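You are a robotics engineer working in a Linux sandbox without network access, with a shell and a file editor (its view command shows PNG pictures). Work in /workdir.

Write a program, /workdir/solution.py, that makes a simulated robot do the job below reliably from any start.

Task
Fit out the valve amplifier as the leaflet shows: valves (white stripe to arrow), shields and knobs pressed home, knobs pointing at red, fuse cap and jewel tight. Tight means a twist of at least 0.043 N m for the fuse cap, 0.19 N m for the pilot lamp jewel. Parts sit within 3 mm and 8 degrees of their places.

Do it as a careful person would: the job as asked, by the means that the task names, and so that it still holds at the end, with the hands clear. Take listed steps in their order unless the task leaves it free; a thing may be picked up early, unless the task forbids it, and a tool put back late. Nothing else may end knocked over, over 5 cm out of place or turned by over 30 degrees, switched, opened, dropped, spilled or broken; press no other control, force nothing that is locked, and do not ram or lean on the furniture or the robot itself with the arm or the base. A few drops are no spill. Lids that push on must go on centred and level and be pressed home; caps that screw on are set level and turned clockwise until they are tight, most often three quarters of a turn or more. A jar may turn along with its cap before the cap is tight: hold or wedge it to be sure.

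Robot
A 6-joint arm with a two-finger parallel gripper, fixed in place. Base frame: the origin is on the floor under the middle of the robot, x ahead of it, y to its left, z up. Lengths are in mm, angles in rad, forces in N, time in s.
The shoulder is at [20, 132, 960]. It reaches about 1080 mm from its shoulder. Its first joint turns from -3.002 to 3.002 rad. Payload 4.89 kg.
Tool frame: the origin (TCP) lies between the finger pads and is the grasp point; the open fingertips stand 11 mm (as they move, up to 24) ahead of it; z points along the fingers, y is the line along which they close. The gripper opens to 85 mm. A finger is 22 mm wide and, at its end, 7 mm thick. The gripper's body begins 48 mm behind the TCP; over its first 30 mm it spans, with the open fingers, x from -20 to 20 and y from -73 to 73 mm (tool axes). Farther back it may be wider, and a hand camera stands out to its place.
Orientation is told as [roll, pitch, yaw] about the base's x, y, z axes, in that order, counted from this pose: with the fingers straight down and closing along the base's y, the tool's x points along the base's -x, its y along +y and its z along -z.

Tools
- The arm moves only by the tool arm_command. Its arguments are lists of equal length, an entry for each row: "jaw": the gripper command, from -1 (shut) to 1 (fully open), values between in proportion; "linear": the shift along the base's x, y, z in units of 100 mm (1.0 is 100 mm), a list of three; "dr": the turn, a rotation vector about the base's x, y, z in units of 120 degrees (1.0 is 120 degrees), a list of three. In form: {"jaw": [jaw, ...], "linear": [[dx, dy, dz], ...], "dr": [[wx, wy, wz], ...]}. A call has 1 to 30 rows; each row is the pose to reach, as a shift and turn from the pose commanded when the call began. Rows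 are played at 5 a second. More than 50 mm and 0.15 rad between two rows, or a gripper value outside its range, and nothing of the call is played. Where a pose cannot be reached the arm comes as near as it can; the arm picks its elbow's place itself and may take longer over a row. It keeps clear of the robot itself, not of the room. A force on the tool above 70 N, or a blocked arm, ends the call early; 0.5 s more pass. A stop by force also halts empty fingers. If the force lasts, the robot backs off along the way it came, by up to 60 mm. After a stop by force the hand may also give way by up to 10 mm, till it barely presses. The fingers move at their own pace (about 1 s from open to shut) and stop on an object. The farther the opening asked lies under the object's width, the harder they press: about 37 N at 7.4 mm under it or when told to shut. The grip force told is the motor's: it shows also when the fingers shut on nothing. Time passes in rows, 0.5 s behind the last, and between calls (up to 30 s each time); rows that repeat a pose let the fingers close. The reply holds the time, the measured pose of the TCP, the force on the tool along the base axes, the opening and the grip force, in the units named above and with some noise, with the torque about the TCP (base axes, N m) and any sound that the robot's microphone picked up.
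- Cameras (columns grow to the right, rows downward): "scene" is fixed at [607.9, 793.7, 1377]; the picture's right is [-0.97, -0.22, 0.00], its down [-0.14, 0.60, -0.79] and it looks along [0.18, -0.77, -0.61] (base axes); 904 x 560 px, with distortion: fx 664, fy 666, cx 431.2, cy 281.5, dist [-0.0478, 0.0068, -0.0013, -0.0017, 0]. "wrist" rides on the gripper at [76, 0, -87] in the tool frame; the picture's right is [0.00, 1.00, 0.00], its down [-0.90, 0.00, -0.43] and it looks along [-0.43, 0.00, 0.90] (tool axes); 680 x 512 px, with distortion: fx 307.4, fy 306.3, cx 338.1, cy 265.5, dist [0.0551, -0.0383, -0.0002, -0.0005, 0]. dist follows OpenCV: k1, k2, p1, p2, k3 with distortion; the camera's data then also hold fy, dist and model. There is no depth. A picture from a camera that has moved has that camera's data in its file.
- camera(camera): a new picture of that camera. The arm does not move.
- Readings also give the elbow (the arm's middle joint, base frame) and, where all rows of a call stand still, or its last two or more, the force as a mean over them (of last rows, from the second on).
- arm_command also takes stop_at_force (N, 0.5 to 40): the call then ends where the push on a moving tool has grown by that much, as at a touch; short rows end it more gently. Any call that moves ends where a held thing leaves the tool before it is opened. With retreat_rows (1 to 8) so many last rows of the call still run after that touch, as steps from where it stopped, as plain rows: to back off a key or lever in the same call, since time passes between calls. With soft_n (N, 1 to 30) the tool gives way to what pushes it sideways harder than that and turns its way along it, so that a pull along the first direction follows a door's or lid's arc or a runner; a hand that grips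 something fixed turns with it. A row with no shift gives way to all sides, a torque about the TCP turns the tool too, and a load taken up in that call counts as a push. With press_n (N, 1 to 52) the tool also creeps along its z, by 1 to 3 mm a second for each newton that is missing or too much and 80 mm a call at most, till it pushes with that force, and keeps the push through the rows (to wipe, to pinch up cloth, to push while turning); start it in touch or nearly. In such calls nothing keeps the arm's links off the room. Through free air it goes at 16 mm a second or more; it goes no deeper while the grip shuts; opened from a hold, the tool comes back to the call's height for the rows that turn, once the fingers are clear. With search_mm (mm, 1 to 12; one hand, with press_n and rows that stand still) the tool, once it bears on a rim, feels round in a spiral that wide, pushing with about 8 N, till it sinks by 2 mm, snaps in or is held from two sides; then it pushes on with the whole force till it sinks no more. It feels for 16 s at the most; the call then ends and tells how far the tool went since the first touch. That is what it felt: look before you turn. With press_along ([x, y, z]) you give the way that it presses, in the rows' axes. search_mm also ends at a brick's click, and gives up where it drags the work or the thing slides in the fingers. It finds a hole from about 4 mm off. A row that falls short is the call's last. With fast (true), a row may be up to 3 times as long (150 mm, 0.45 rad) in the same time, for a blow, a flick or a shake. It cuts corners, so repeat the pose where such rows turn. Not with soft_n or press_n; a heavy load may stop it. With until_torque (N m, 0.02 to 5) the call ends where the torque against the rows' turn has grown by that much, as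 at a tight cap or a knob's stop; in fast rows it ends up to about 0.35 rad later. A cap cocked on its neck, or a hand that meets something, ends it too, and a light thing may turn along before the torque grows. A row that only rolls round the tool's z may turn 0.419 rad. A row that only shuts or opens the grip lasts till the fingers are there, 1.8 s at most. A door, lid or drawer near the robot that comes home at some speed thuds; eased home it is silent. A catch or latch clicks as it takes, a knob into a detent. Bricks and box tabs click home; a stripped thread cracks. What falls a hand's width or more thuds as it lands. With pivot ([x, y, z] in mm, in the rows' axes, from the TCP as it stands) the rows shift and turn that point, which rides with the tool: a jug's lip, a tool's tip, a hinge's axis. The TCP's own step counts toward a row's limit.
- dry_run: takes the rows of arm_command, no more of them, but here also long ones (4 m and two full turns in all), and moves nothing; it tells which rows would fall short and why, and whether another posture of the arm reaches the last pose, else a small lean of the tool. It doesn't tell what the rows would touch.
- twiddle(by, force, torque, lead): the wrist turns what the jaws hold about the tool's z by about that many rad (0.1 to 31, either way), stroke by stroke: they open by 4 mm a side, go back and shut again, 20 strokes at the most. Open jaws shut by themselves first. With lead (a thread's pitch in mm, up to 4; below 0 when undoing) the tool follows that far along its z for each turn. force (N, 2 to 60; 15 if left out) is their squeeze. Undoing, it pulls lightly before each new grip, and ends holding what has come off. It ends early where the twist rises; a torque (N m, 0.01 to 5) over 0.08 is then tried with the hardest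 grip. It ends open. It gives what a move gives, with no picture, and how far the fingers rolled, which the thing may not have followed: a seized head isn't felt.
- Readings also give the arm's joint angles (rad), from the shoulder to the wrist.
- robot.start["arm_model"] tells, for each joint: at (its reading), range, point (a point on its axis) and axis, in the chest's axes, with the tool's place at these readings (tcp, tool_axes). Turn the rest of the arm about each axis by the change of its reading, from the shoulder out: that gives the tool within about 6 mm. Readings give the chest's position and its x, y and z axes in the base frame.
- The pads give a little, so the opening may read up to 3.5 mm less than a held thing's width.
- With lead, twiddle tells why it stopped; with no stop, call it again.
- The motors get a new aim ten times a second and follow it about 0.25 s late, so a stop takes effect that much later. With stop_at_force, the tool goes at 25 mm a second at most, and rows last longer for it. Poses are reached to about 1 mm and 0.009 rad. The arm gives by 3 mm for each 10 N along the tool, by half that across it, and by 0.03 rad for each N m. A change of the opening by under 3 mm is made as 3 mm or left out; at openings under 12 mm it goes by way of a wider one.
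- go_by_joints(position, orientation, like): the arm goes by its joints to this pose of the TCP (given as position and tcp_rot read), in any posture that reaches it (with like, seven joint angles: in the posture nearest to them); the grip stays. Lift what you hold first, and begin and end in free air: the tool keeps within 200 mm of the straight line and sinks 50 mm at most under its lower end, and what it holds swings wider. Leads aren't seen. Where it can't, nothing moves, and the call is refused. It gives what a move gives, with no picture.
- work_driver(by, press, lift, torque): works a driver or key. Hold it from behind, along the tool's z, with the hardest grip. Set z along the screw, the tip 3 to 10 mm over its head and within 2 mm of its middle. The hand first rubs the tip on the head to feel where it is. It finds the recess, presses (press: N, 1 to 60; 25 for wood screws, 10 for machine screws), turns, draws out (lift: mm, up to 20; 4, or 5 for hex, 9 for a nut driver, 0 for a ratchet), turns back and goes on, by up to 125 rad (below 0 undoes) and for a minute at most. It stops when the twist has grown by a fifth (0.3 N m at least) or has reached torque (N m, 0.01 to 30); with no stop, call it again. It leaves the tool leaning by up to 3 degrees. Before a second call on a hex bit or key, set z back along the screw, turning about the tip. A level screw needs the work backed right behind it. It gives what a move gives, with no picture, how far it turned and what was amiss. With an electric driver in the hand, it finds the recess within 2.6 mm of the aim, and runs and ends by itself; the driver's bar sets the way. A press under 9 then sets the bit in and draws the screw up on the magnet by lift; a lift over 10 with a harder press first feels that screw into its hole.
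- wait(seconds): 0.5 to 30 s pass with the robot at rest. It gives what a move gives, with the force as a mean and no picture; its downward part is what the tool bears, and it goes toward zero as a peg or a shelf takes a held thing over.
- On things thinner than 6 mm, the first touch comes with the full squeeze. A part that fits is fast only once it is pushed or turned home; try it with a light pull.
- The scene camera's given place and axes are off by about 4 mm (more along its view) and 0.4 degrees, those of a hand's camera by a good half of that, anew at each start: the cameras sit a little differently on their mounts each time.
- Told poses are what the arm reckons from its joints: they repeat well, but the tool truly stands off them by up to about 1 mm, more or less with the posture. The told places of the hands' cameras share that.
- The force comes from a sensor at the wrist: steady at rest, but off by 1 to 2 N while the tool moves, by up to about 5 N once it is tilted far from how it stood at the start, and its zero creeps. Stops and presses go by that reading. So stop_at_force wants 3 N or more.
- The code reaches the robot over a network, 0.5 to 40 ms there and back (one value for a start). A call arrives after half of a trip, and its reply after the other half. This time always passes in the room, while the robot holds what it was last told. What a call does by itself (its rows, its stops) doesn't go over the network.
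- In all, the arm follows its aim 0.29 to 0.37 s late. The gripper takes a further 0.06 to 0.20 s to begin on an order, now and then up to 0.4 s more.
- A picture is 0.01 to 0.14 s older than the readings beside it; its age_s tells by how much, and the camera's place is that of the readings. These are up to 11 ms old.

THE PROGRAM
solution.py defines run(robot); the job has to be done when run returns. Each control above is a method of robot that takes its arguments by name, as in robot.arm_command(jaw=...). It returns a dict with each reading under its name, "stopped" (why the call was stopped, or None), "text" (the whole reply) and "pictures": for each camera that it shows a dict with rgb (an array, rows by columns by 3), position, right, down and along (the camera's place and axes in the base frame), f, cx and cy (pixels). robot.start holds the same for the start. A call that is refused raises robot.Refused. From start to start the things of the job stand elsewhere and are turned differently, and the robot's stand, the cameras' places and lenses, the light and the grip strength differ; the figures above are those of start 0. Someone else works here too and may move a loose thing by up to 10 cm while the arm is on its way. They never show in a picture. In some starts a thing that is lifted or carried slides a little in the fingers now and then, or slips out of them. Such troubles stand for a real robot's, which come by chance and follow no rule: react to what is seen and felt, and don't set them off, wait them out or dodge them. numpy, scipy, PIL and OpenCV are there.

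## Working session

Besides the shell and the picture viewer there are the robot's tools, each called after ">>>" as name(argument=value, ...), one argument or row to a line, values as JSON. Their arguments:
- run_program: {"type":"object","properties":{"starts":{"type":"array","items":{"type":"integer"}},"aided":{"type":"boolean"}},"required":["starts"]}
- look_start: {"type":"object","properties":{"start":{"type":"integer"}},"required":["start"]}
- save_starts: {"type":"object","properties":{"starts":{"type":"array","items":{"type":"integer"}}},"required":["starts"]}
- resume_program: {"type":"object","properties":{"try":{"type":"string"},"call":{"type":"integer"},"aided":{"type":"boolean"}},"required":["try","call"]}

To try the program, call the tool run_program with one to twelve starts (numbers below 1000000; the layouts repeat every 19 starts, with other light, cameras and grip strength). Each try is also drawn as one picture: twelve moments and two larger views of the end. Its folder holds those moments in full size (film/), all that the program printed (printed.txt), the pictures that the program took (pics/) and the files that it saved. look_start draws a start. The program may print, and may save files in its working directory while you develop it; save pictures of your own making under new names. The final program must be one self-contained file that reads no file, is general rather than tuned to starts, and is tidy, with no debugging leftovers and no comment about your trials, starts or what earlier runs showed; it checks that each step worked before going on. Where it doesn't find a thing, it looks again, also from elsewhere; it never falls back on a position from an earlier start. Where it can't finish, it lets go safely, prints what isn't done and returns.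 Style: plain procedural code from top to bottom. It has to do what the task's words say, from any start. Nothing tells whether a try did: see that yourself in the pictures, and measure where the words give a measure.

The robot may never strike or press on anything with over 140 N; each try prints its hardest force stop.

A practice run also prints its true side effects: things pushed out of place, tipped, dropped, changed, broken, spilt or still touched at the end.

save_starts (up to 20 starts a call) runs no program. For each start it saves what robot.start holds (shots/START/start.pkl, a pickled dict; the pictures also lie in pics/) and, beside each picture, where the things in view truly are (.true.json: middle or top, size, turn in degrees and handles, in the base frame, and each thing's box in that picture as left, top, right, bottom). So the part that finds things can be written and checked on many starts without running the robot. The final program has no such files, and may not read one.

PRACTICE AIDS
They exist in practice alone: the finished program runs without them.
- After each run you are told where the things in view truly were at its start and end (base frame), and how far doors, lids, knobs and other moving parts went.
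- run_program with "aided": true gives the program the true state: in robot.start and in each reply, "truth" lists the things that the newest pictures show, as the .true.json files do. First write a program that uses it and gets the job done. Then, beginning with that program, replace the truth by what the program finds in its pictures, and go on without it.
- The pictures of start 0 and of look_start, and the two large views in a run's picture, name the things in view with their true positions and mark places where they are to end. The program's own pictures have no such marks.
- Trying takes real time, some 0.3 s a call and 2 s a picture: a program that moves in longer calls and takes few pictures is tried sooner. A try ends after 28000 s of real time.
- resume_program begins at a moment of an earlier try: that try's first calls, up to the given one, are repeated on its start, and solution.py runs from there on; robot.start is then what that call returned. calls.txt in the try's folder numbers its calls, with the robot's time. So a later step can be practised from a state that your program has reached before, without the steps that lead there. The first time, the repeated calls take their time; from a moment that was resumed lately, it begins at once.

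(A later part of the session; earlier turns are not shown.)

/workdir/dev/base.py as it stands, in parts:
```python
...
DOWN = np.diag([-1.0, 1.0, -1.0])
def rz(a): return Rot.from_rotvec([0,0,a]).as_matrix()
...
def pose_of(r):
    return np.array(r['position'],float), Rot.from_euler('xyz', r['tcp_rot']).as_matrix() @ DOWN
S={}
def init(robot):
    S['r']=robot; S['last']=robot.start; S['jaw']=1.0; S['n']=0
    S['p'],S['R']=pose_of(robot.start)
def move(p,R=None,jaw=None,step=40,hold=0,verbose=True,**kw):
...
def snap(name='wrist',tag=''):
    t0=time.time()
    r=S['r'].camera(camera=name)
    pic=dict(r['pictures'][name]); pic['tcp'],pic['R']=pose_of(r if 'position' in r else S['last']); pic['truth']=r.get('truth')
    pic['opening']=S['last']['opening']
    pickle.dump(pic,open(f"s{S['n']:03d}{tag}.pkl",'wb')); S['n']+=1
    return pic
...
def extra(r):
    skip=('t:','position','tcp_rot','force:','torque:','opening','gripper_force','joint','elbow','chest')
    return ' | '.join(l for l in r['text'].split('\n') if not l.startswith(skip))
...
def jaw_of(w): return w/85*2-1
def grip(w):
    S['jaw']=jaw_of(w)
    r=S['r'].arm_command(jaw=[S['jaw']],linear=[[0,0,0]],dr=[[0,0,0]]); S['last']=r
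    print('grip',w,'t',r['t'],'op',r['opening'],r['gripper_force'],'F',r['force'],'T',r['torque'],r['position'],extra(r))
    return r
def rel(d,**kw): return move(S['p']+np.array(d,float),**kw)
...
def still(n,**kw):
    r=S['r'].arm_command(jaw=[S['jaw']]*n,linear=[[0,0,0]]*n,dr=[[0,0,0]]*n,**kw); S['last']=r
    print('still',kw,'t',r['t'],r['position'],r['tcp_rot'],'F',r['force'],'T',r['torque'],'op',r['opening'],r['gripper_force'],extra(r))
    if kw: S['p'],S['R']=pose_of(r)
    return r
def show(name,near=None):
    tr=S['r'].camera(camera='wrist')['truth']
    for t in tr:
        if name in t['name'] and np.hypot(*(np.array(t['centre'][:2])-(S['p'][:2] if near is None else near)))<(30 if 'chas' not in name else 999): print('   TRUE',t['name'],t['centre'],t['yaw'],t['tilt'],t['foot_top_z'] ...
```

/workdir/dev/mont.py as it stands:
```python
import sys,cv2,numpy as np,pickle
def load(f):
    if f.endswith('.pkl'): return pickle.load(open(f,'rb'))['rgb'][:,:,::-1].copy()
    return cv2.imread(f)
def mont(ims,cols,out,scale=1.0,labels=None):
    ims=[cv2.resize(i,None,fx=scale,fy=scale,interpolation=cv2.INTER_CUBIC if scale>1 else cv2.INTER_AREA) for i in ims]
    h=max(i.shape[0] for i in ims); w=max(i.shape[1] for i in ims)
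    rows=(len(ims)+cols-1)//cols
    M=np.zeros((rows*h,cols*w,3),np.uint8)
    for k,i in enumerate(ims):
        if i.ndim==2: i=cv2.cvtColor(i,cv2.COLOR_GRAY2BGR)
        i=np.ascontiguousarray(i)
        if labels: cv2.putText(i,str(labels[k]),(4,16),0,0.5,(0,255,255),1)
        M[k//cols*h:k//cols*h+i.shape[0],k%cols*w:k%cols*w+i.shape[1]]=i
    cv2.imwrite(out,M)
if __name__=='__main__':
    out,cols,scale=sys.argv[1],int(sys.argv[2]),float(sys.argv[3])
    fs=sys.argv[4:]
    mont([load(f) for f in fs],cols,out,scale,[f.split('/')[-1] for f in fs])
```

```bash
cd /workdir; R=$(ls -d runs/* | tail -1); grep -v "^move" $R/printed.txt | cut -c1-330 | head -125
```

```text
===== preamp
grip 0 t 8.3 op 28.1 32.8 F [0.5, 0.2, -0.5] T [-0.05, 0.08, 0.01] [662.0, 380.2, 803.6] mean force: [0.65, 0.12, -0.48]
   TRUE preamp valve [662.0, 380.0, 937.0] -65.0 0 [903.0, 972.0] {}
   TRUE preamp valve [803.0, 372.0, 842.0] -87.0 0 [807.0, 876.0] {}
   TEXT stopped in row 5: the force on the tool changed by as much as was asked; the commanded pose now lies on the row's line, as far along as the tool got
above home 10.200000000000045
   TRUE preamp valve [803.0, 372.0, 830.0] -87.0 0 [796.0, 864.0] {}
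still {'press_n': 6} t 16.1 [804.0, 371.7, 850.1] [0.003, -0.002, 0.054] F [-0.2, -0.6, 4.1] T [0.01, 0.13, 0.01] op 28.1 32.8 mean force: [-0.27, -0.53, 3.04]
above home 7.1
still {'press_n': 12} t 17.8 [803.8, 371.7, 848.9] [0.003, 0.0, 0.054] F [-2.6, -1.1, 11.0] T [-0.05, 0.2, 0.02] op 28.1 32.5 mean force: [-2.16, -1.01, 9.67]
above home 5.9
still {'press_n': 18} t 19.4 [803.8, 371.7, 847.9] [0.003, 0.0, 0.054] F [-3.9, -1.7, 17.7] T [-0.06, 0.29, 0.02] op 28.1 33.3 mean force: [-3.61, -1.48, 16.05]
above home 4.9
still {'press_n': 26} t 21.0 [804.0, 371.8, 843.6] [0.002, -0.004, 0.054] F [-5.3, -1.1, 24.5] T [-0.17, 0.22, -0.01] op 28.1 32.5 mean force: [-4.41, -1.13, 21.07] | heard: snap
above home 0.6
   TRUE preamp valve [804.0, 372.0, 821.0] -87.0 0 [786.0, 855.0] {}
grip 42 t 23.0 op 42.5 0.1 F [0.5, -0.1, 0.4] T [0.02, 0.08, 0.0] [804.1, 371.8, 843.7] mean force: [0.3, -0.1, 0.28]
   TRUE preamp valve [804.0, 372.0, 821.0] -87.0 0 [786.0, 855.0] {}
   TRUE preamp valve [804.0, 372.0, 821.0] -87.0 0 [786.0, 855.0] {}
===== preamp
grip 0 t 30.4 op 28.1 33.1 F [-0.2, 0.4, -0.8] T [-0.06, -0.02, -0.02] [662.3, 199.9, 803.6] mean force: [-0.23, 0.19, -0.66]
   TRUE preamp valve [661.0, 200.0, 937.0] -125.0 0 [902.0, 971.0] {}
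   TRUE preamp valve [807.0, 302.0, 842.0] -87.0 0 [808.0, 877.0] {}
   TEXT stopped in row 5: the force on the tool changed by as much as was asked; the commanded pose now lies on the row's line, as far along as the tool got
above home 9.899999999999977
   TRUE preamp valve [807.0, 302.0, 830.0] -87.0 0 [796.0, 865.0] {}
still {'press_n': 6} t 38.4 [807.2, 302.1, 851.1] [0.0, 0.003, 0.051] F [-1.2, -0.4, 5.3] T [-0.02, 0.16, 0.0] op 28.1 33.0 mean force: [-0.89, -0.08, 3.83]
above home 8.1
still {'press_n': 12} t 40.0 [807.6, 302.1, 849.1] [0.0, 0.003, 0.051] F [-3.4, -0.6, 10.5] T [-0.07, 0.13, 0.0] op 28.1 33.0 mean force: [-2.8, -0.43, 8.97]
above home 6.1
still {'press_n': 18} t 41.6 [807.6, 302.1, 848.0] [0.0, 0.003, 0.051] F [-5.1, -0.8, 17.0] T [-0.09, 0.19, 0.01] op 28.1 33.2 mean force: [-4.59, -0.47, 15.63]
above home 5.0
still {'press_n': 26} t 43.3 [807.4, 302.1, 843.3] [0.0, 0.0, 0.051] F [-6.0, -1.5, 25.1] T [-0.05, 0.29, 0.0] op 28.1 32.8 mean force: [-4.52, -0.57, 20.96] | heard: snap
above home 0.3
   TRUE preamp valve [807.0, 302.0, 821.0] -87.0 0 [786.0, 855.0] {}
grip 42 t 45.4 op 42.5 0.0 F [-0.3, 0.2, 0.0] T [-0.02, -0.03, 0.01] [807.5, 302.2, 843.4] mean force: [-0.41, 0.11, -0.14]
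   TRUE preamp valve [807.0, 302.0, 821.0] -87.0 0 [786.0, 855.0] {}
   TRUE preamp valve [807.0, 302.0, 821.0] -87.0 0 [786.0, 855.0] {}
===== shield
grip 0 t 53.2 op 40.3 31.9 F [0.1, 0.5, 0.1] T [-0.09, 0.04, 0.01] [646.7, 114.4, 790.6] mean force: [0.08, 0.47, 0.05]
   TRUE valve shield [646.0, 114.0, 943.0] -95.0 0 [910.0, 976.0] {}
   TRUE valve shield [803.0, 372.0, 893.0] -92.0 0 [860.0, 926.0] {}
   TEXT stopped in row 14: the force on the tool changed by as much as was asked; the commanded pose now lies on the row's line, as far along as the tool got
above home 2.0
   TRUE valve shield [803.0, 372.0, 830.0] -92.0 0 [797.0, 863.0] {}
still {'press_n': 6} t 64.0 [803.1, 371.8, 847.9] [0.0, -0.003, 0.049] F [-0.8, 0.2, 5.5] T [-0.06, 0.01, 0.01] op 40.3 32.4 mean force: [-0.78, 0.09, 4.91]
above home 1.9
still {'press_n': 12} t 65.6 [803.4, 371.9, 847.8] [0.0, -0.005, 0.049] F [-1.8, -0.1, 12.2] T [-0.09, 0.09, 0.01] op 40.3 32.6 mean force: [-1.96, -0.28, 10.91]
above home 1.8
still {'press_n': 18} t 67.2 [803.7, 371.9, 847.6] [0.0, -0.011, 0.049] F [-0.3, -0.4, 17.6] T [-0.07, 0.02, -0.01] op 40.3 32.7 mean force: [-1.48, -0.36, 16.4]
above home 1.6
still {'press_n': 26} t 69.0 [803.9, 372.1, 842.0] [0.0, -0.011, 0.049] F [-2.0, -0.8, 19.1] T [-0.11, -0.09, -0.06] op 40.0 33.0 mean force: [-2.12, -1.13, 20.16] | heard: snap
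above home -4.0
   TRUE valve shield [803.0, 372.0, 829.0] -89.0 0 [796.0, 862.0] {}
grip 54 t 71.1 op 54.0 0.0 F [0.0, -0.1, -0.1] T [0.01, 0.02, 0.01] [803.9, 372.1, 842.0] mean force: [-0.14, -0.04, -0.06]
   TRUE valve shield [803.0, 372.0, 829.0] -89.0 0 [796.0, 862.0] {}
   TRUE valve shield [803.0, 372.0, 829.0] -89.0 0 [796.0, 862.0] {}
===== shield
grip 0 t 80.5 op 40.7 32.3 F [0.0, -0.1, -0.5] T [0.03, 0.01, -0.01] [783.0, -86.0, 789.7] mean force: [0.01, -0.24, -0.6]
   TRUE valve shield [782.0, -86.0, 943.0] -98.0 0 [910.0, 976.0] {}
   TRUE valve shield [807.0, 302.0, 894.0] -96.0 0 [861.0, 928.0] {}
   TEXT stopped in row 14: the force on the tool changed by as much as was asked; the commanded pose now lies on the row's line, as far along as the tool got
above home 1.0
   TRUE valve shield [807.0, 302.0, 830.0] -96.0 0 [797.0, 863.0] {}
still {'press_n': 6} t 91.8 [807.1, 302.7, 846.8] [-0.002, -0.003, 0.053] F [-1.0, 0.5, 5.7] T [-0.1, 0.02, 0.0] op 40.7 32.0 mean force: [-0.94, 0.45, 5.12]
above home 0.8
still {'press_n': 12} t 93.4 [807.3, 302.7, 846.8] [-0.002, -0.005, 0.053] F [-2.7, 0.0, 11.2] T [-0.12, 0.07, 0.0] op 40.7 32.2 mean force: [-2.31, 0.09, 10.63]
above home 0.8
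still {'press_n': 18} t 95.0 [807.8, 302.6, 846.4] [-0.002, -0.007, 0.051] F [-3.3, -0.2, 17.5] T [-0.14, 0.08, -0.01] op 40.7 32.1 mean force: [-3.5, -0.11, 16.48]
above home 0.4
still {'press_n': 26} t 96.7 [808.2, 302.2, 839.3] [-0.002, -0.012, 0.051] F [-1.3, -0.7, 18.4] T [-0.05, 0.03, -0.03] op 40.7 31.7 mean force: [-3.34, -1.11, 18.46] | heard: snap
above home -6.7
   TRUE valve shield [807.0, 302.0, 829.0] -93.0 0 [796.0, 862.0] {}
grip 54 t 98.8 op 54.4 0.0 F [0.2, -0.3, 0.8] T [-0.02, 0.02, 0.0] [808.3, 302.0, 839.6] mean force: [-0.18, -0.23, 0.34]
   TRUE valve shield [807.0, 302.0, 829.0] -93.0 0 [796.0, 862.0] {}
   TRUE valve shield [807.0, 302.0, 829.0] -93.0 0 [796.0, 862.0] {}
===== power
grip 0 t 107.0 op 29.5 32.7 F [0.1, -0.4, 0.2] T [0.03, 0.02, 0.0] [662.5, 439.8, 807.8] mean force: [0.03, -0.27, 0.28]
   TRUE power valve [662.0, 440.0, 942.0] -105.0 0 [899.0, 985.0] {}
   TRUE power valve [811.0, 232.0, 851.0] -87.0 0 [807.0, 894.0] {}
   TEXT stopped in row 5: the force on the tool changed by as much as was asked; the commanded pose now lies on the row's line, as far along as the tool got
above home 11.600000000000023
   TRUE power valve [811.0, 232.0, 841.0] -87.0 0 [797.0, 884.0] {}
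still {'press_n': 6} t 115.5 [810.9, 232.4, 856.2] [0.0, -0.005, 0.049] F [-0.2, 1.1, 2.8] T [-0.06, -0.01, -0.01] op 29.5 33.1 mean force: [-0.28, 1.14, 2.92]
above home 9.2
still {'press_n': 12} t 117.1 [811.1, 232.2, 852.9] [0.0, -0.005, 0.049] F [-1.7, 0.6, 10.4] T [-0.06, 0.0, 0.0] op 29.5 33.1 mean force: [-1.08, 0.61, 7.81]
above home 5.9
still {'press_n': 18} t 118.7 [811.4, 232.1, 851.7] [0.0, -0.005, 0.049] F [-3.7, 0.2, 18.6] T [-0.07, 0.15, 0.0] op 29.5 32.7 mean force: [-2.91, 0.26, 15.74]
above home 4.7
still {'press_n': 26} t 120.3 [811.8, 232.2, 847.4] [0.0, -0.007, 0.049] F [-4.9, -0.4, 25.1] T [-0.03, 0.3, 0.02] op 29.5 33.0 mean force: [-4.24, -0.23, 21.31] | heard: snap
above home 0.4
   TRUE power valve [811.0, 232.0, 830.0] -87.0 0 [786.0, 873.0] {}
grip 44 t 122.5 op 43.9 0.0 F [-0.1, 0.0, 0.3] T [-0.01, 0.0, 0.01] [811.7, 232.2, 847.4] mean force: [0.09, 0.17, 0.34]
   TRUE power valve [811.0, 232.0, 830.0] -87.0 0 [786.0, 873.0] {}
   TRUE power valve [811.0, 232.0, 830.0] -87.0 0 [786.0, 873.0] {}
===== power
grip 0 t 129.9 op 29.5 32.5 F [-0.1, -0.6, 0.2] T [0.05, -0.03, 0.01] [661.7, 260.9, 807.4] mean force: [-0.12, -0.62, 0.27]
   TRUE power valve [661.0, 260.0, 942.0] -50.0 0 [899.0, 985.0] {}
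   TRUE power valve [814.0, 167.0, 851.0] -87.0 0 [808.0, 895.0] {}
   TEXT stopped in row 5: the force on the tool changed by as much as was asked; the commanded pose now lies on the row's line, as far along as the tool got
above home 11.399999999999977
   TRUE power valve [814.0, 167.0, 841.0] -87.0 0 [797.0, 884.0] {}
still {'press_n': 6} t 137.9 [814.0, 167.1, 855.8] [0.002, -0.004, 0.054] F [0.2, -0.4, 3.1] T [-0.09, 0.04, 0.01] op 29.5 33.4 mean force: [0.37, -0.71, 2.77]
above home 8.8
still {'press_n': 12} t 139.5 [814.3, 167.1, 852.6] [0.002, -0.004, 0.054] F [-1.8, -0.3, 9.9] T [-0.08, 0.02, 0.01] op 29.5 32.7 mean force: [-0.69, -0.46, 7.74]
above home 5.6
still {'press_n': 18} t 141.2 [814.4, 167.0, 851.3] [0.002, -0.004, 0.054] F [-2.8, -0.9, 18.3] T [-0.05, 0.25, 0.0] op 29.5 32.6 mean force: [-1.72, -1.07, 15.88]
above home 4.3
still {'press_n': 26} t 142.8 [814.3, 167.4, 847.2] [0.0, -0.007, 0.054] F [-3.8, -2.0, 26.2] T [-0.08, 0.16, -0.01] op 29.5 32.9 mean force: [-2.75, -1.66, 21.57] | heard: snap
above home 0.2
   TRUE power valve [814.0, 167.0, 830.0] -87.0 0 [786.0, 873.0] {}
grip 44 t 144.9 op 43.9 0.1 F [-0.3, -0.3, -0.2] T [0.05, -0.03, -0.01] [814.3, 167.4, 847.1] mean force: [-0.07, -0.28, 0.05]
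   TRUE power valve [814.0, 167.0, 830.0] -87.0 0 [786.0, 873.0] {}
   TRUE power valve [814.0, 167.0, 830.0] -87.0 0 [786.0, 873.0] {}
===== rect
grip 0 t 152.5 op 38.2 32.8 F [-0.3, 0.2, 0.1] T [-0.08, -0.01, 0.01] [662.0, 319.8, 815.0] mean force: [-0.28, 0.28, -0.01]
   TRUE rectifier valve [661.0, 320.0, 942.0] -114.0 0 [892.0, 993.0] {}
   TRUE rectifier valve [817.0, 92.0, 858.0] -86.0 0 [807.0, 909.0] {}
   TEXT stopped in row 5: the force on the tool changed by as much as was asked; the commanded pose now lies on the row's line, as far along as the tool got
above home 10.299999999999955
   TRUE rectifier valve [818.0, 92.0, 847.0] -86.0 0 [796.0, 898.0] {}
still {'press_n': 6} t 161.0 [818.2, 92.4, 862.2] [-0.002, -0.005, 0.051] F [-0.4, 0.6, 4.5] T [0.04, 0.07, 0.0] op 38.2 32.8 mean force: [-0.07, 0.89, 3.22]
above home 8.2
still {'press_n': 12} t 162.6 [818.3, 92.2, 859.8] [0.0, -0.007, 0.05] F [-0.7, 1.7, 12.3] T [0.07, 0.08, 0.0] op 38.2 33.0 mean force: [-0.87, 1.06, 9.32]
above home 5.8
```

```bash
cd /workdir; R=runs/004_start4; grep -A2 "^grip [45]" $R/printed.txt | grep -v TRUE | cut -c1-200;  python3 - <<'EOF'
import sys; sys.path.insert(0,'dev')
from mont import *
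R='runs/004_start4'
ids=[0,1,2,3,4,5,12,13,14,15,16,17,24,25,26,27,28,29,36,37,38,39,40,41]
mont([load(f'{R}/s{i:03d}.pkl')[170:470,235:445] for i in ids],6,'v/a.png',1.45,ids)
EOF
```

```text
grip 42 t 23.0 op 42.5 0.1 F [0.5, -0.1, 0.4] T [0.02, 0.08, 0.0] [804.1, 371.8, 843.7] mean force: [0.3, -0.1, 0.28]
move t 24.5 p [803.3 371.8 929.4] err [ -0.7   0.  -14.2] [-0.     0.002 -0.   ] F [-0.2, 0.1, -0.2] T [-0.01, -0.02, 0.02] op 42.5 0.1 None real 0.8
--
grip 42 t 45.4 op 42.5 0.0 F [-0.3, 0.2, 0.0] T [-0.02, -0.03, 0.01] [807.5, 302.2, 843.4] mean force: [-0.41, 0.11, -0.14]
move t 46.9 p [807.4 301.8 929. ] err [  0.   -0.3 -14.3] [-0.002  0.002  0.   ] F [0.0, -0.5, -0.8] T [0.07, 0.01, 0.0] op 42.5 0.1 None real 0.8
--
grip 54 t 71.1 op 54.0 0.0 F [0.0, -0.1, -0.1] T [0.01, 0.02, 0.01] [803.9, 372.1, 842.0] mean force: [-0.14, -0.04, -0.06]
move t 72.6 p [802.7 371.5 931.5] err [ -1.2  -0.6 -10.5] [-0.001  0.013  0.   ] F [0.2, 0.2, -0.8] T [-0.03, 0.02, 0.0] op 54.0 0.1 None real 0.9
--
grip 54 t 98.8 op 54.4 0.0 F [0.2, -0.3, 0.8] T [-0.02, 0.02, 0.0] [808.3, 302.0, 839.6] mean force: [-0.18, -0.23, 0.34]
move t 100.3 p [806.5 302.3 928.5] err [ -1.7   0.1 -10.8] [0.001 0.012 0.008] F [0.0, 0.1, 0.2] T [0.0, 0.01, -0.04] op 54.4 0.1 None real 0.7
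--
grip 44 t 122.5 op 43.9 0.0 F [-0.1, 0.0, 0.3] T [-0.01, 0.0, 0.01] [811.7, 232.2, 847.4] mean force: [0.09, 0.17, 0.34]
move t 124.0 p [811.1 231.4 934.3] err [ -0.7  -0.8 -13.1] [0.002 0.005 0.   ] F [0.2, 0.4, -0.6] T [-0.08, 0.05, -0.03] op 43.9 0.1 None real 0.7
--
grip 44 t 144.9 op 43.9 0.1 F [-0.3, -0.3, -0.2] T [0.05, -0.03, -0.01] [814.3, 167.4, 847.1] mean force: [-0.07, -0.28, 0.05]
move t 146.4 p [813.9 167.7 933.5] err [ -0.4   0.3 -13.7] [-0.     0.009 -0.   ] F [-0.1, -0.5, -1.0] T [0.08, -0.03, -0.03] op 43.9 0.0 None real 0.9
--
grip 53 t 168.0 op 53.6 0.0 F [-0.6, 0.3, -0.2] T [-0.03, -0.08, 0.0] [818.4, 92.1, 854.7] mean force: [-0.65, 0.13, -0.26]
move t 169.5 p [817.9  91.9 940.9] err [ -0.5  -0.1 -13.7] [-0.001  0.01   0.   ] F [-0.1, 0.3, -0.8] T [-0.04, -0.03, -0.01] op 53.6 0.0 None real 0.9
```

View /workdir/v/a.png

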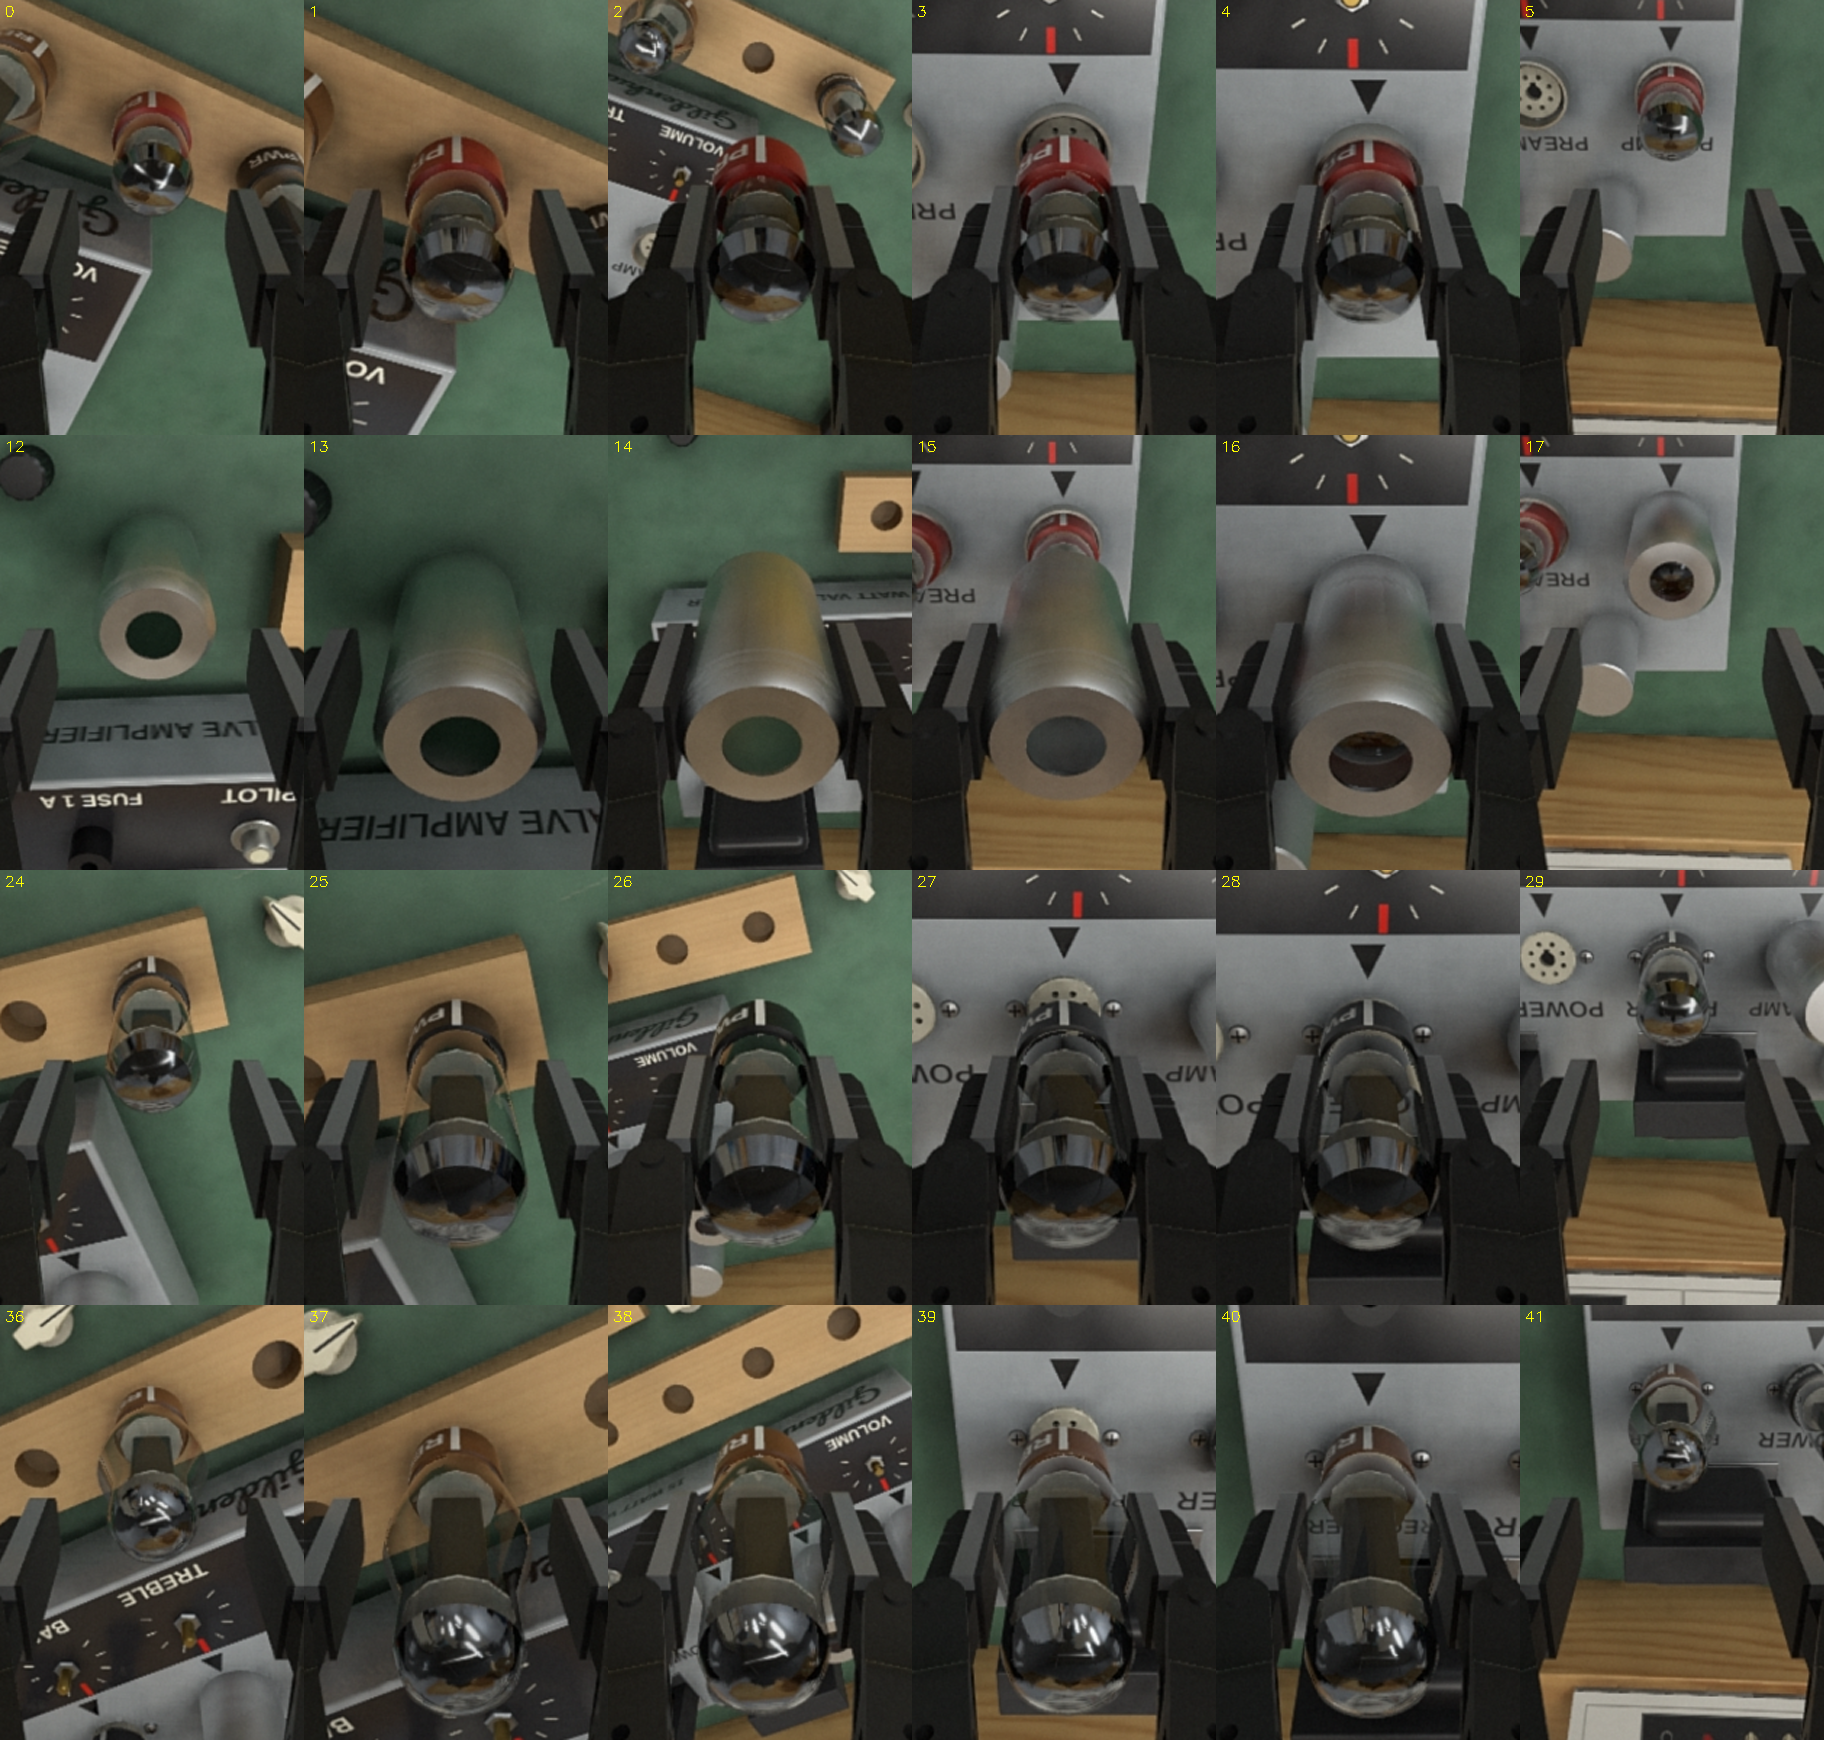

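```bash
cd /workdir; cat >> dev/base.py <<'EOF'
CY=np.radians(-87.05); Rc=rz(CY); O=np.array([810.8,227,796.])
def Y(d): return rz(np.radians(d))@DOWN
def sync(): S['p'],S['R']=pose_of(S['last'])
def pick(xy,z,yaw,w,up=930,sq=0):
    S['jaw']=jaw_of(w+16)
    move([*xy,up],Y(yaw)); move([*xy,z+45],hold=1); snap(); move([*xy,z],hold=1); snap(); grip(sq); 
    move([*xy,up],hold=1); snap()
EOF
cat dev/base.py > solution.py; cat >> solution.py <<'EOF'
def run(robot):
    init(robot)
    print('==== fuse')
    pick((588,245),788,0,6); show('mains')
    q=O+Rc@[135,-60,0]
    move([q[0],q[1],930],Y(3)); move([q[0],q[1],858],hold=1); snap(); show('mains')
    move([q[0],q[1],828],stop_at_force=4,step=4); show('mains'); snap()
    rel([0,0,2]); grip(20); show('mains'); snap(); rel([0,0,30]); sync(); snap(); grip(0)
    move([q[0],q[1],825],stop_at_force=4,step=3); show('mains')
    still(5,press_n=8); show('mains')
    rel([0,0,100]); sync()
    for name,xy,z,sx,tq in (('jewel',(716,-18),765.5,65,0.25),('cap',(609,65),768,135,0.07)):
        print('====',name)
        pick(xy,z,0,19); show(name)
        q=O+Rc@[sx,-60,0]
        move([q[0],q[1],930],Y(30)); move([q[0],q[1],z-740+796+20],hold=1); snap(); show(name)
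        move([q[0],q[1],z-740+796],stop_at_force=4,step=2); show(name); snap()
        still(5,press_n=5); show(name)
        move(S['p'],rz(-0.9)@S['R'],press_n=5,until_torque=tq); show(name)
        for k in range(8):
            r=robot.twiddle(by=1.5,force=30,torque=tq,lead=1.0); S['last']=r
            print('TW',r['t'],r['position'],r['tcp_rot'],r['force'],r['torque'],r['opening'],extra(r)); sync(); show(name)
            if k==0: snap('scene')
            if r['stopped'] or 'tight' in r['text']: break
        S['jaw']=jaw_of(30)
        rel([0,0,100]); sync(); snap()
    for xy,yaw,sx in (((585,349),-116,-140),((605,298),10,-75),((651,506),126-180,-10)):
        print('==== knob')
        pick(xy,768.5,yaw+90,16); show('knob')
        q=O+Rc@[sx,-60,0]
        move([q[0],q[1],930],Y(3 if sx!=-10 else 40)); move([q[0],q[1],28.5+796+18],hold=1); snap(); show('knob')
        move([q[0],q[1],28.5+796],stop_at_force=4,step=2); show('knob')
        for f in (6,12,18,26):
            r=still(5,press_n=f); show('knob')
            if 'snap' in r['text']: break
        still(4,press_n=1)
        if sx==-10:
            move(S['p'],rz(-np.radians(37))@S['R'],until_torque=0.1); show('knob')
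            r=still(8,press_n=20); show('knob'); still(4,press_n=1)
        snap(); grip(30); rel([0,0,100]); sync(); snap(); show('knob')
    move([650,250,1000],DOWN); snap('scene')
EOF
```

```text
(no output)
```

>>> resume_program(
  try="004_start4",
  call=184,
  aided=true,
)

```text
start 4: the program ran to its end; ended at 635 s after 200 calls; force stops 0; side effects: none; picture: runs/005_start4/film.png
truly, at the start (base frame, mm): amplifier chassis middle [811.0, 227.0, 801.0], turned -87.0 degrees; mains fuse middle [588.0, 245.0, 760.0], turned -90.0 degrees; preamp valve middle [662.0, 380.0, 781.0], turned -65.0 degrees; preamp valve middle [662.0, 200.0, 781.0], turned -125.0 degrees; valve shield middle [647.0, 114.0, 773.0], turned -95.0 degrees; valve shield middle [783.0, -86.0, 773.0], turned -99.0 degrees; power valve middle [662.0, 440.0, 790.0], turned -105.0 degrees; power valve middle [662.0, 260.0, 790.0], turned -50.0 degrees; rectifier valve middle [662.0, 320.0, 797.0], turned -115.0 degrees; fuse cap middle [609.0, 65.0, 748.0], turned -89.0 degrees; pilot lamp jewel middle [716.0, -18.0, 748.0], turned 80.0 degrees; pointer knob middle [651.0, 506.0, 748.0], turned 126.0 degrees; pointer knob middle [585.0, 349.0, 748.0], turned -116.0 degrees; pointer knob middle [605.0, 298.0, 748.0], turned 10.0 degrees; fuse block middle [588.0, 245.0, 748.0], turned -90.0 degrees
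truly, at the end (base frame, mm): amplifier chassis middle [811.0, 227.0, 801.0], turned -87.0 degrees; preamp valve middle [804.0, 372.0, 821.0], turned -87.0 degrees; preamp valve middle [807.0, 302.0, 821.0], turned -87.0 degrees; valve shield middle [803.0, 372.0, 829.0], turned -89.0 degrees; valve shield middle [807.0, 302.0, 829.0], turned -93.0 degrees; power valve middle [811.0, 232.0, 830.0], turned -87.0 degrees; power valve middle [829.0, 169.0, 835.0], turned -88.0 degrees; rectifier valve middle [833.0, 96.0, 842.0], turned -81.0 degrees; fuse cap middle [758.0, 89.0, 816.0], turned -55.0 degrees; pilot lamp jewel middle [754.0, 159.0, 807.0], turned 120.0 degrees; pointer knob middle [765.0, 236.0, 811.0], turned 102.0 degrees; pointer knob middle [683.0, 358.0, 768.0], turned -91.0 degrees; pointer knob middle [731.0, 297.0, 811.0], turned -92.0 degrees; fuse block middle [588.0, 244.0, 748.0], turned -90.0 degrees; valve block middle [663.0, 320.0, 750.0], turned -90.0 degrees
as much as was asked; the commanded pose now lies on the row's line, as far along as the tool got real 2.5
   TEXT stopped in row 5: the force on the tool changed by as much as was asked; the commanded pose now lies on the row's line, as far along as the tool got
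   TRUE pointer knob [751.0, 234.0, 817.0] 130.0 0 [809.0, 825.0] {}
still {'press_n': 6} t 619.5 [750.3, 233.5, 836.9] [0.0, 0.002, 0.698] F [-1.8, -0.4, 6.3] T [0.01, 0.0, 0.02] op 14.0 33.6 mean force: [-1.61, -0.44, 5.71]
   TRUE pointer knob [751.0, 234.0, 817.0] 130.0 0 [809.0, 825.0] {}
still {'press_n': 12} t 621.2 [750.3, 233.5, 836.9] [0.0, 0.002, 0.698] F [-3.2, -0.7, 12.4] T [0.03, 0.08, 0.03] op 14.0 33.0 mean force: [-3.09, -0.73, 11.4]
   TRUE pointer knob [751.0, 234.0, 817.0] 130.0 0 [809.0, 825.0] {}
still {'press_n': 18} t 622.8 [750.9, 233.8, 836.5] [0.0, 0.0, 0.698] F [-3.5, -0.2, 17.7] T [0.02, 0.08, 0.02] op 14.0 32.3 mean force: [-3.68, -0.51, 16.5]
   TRUE pointer knob [751.0, 234.0, 817.0] 130.0 3 [808.0, 826.0] {}
still {'press_n': 26} t 624.5 [751.2, 233.9, 836.3] [0.0, -0.004, 0.698] F [-4.8, 0.4, 25.9] T [0.08, 0.14, 0.03] op 14.0 32.7 mean force: [-5.08, -0.13, 24.55]
   TRUE pointer knob [751.0, 234.0, 817.0] 130.0 4 [808.0, 826.0] {}
still {'press_n': 1} t 626.0 [750.5, 233.9, 836.3] [0.0, 0.004, 0.698] F [-0.5, -0.2, 1.0] T [0.02, -0.03, 0.01] op 14.0 32.9 mean force: [-0.09, 0.31, 5.93]
move t 627.6 p [750.6 233.9 836.3] err [0.1 0.  0. ] [0.    0.    0.004] F [-0.8, -0.5, -0.6] T [0.07, -0.12, 0.01] op 14.0 32.6 None real 3.5
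   TEXT 
   TRUE pointer knob [751.0, 234.0, 817.0] 93.0 5 [808.0, 826.0] {}
still {'press_n': 20} t 629.9 [750.7, 233.9, 836.2] [0.0, 0.002, 0.058] F [-6.2, -1.4, 19.5] T [0.05, 0.03, 0.04] op 14.0 32.7 mean force: [-5.7, -1.23, 17.6]
   TRUE pointer knob [751.0, 234.0, 817.0] 93.0 5 [808.0, 826.0] {}
still {'press_n': 1} t 631.4 [750.8, 233.9, 836.2] [0.0, 0.004, 0.058] F [-1.2, -0.3, 2.1] T [0.04, -0.13, 0.02] op 14.0 32.7 mean force: [-2.14, -0.64, 4.92]
grip 30 t 632.6 op 29.9 0.0 F [-0.5, -0.2, -0.2] T [0.03, -0.09, 0.02] [750.5, 234.0, 836.2] mean force: [-0.76, -0.22, 0.41]
move t 633.9 p [750.7 233.9 935.5] err [-0.1  0.  -0.7] [ 0.    -0.002 -0.009] F [-1.1, -0.5, -1.1] T [0.05, -0.17, 0.0] op 29.9 0.2 None real 0.8
   TRUE pointer knob [765.0, 236.0, 811.0] 102.0 90 [796.0, 826.0] {}
move t 635.4 p [649.4 250.  999.7] err [-0.6  0.  -0.3] [-0.005 -0.003  0.002] F [-0.2, -0.4, -0.2] T [0.05, -0.04, 0.01] op 29.9 0.0 None real 0.6
```

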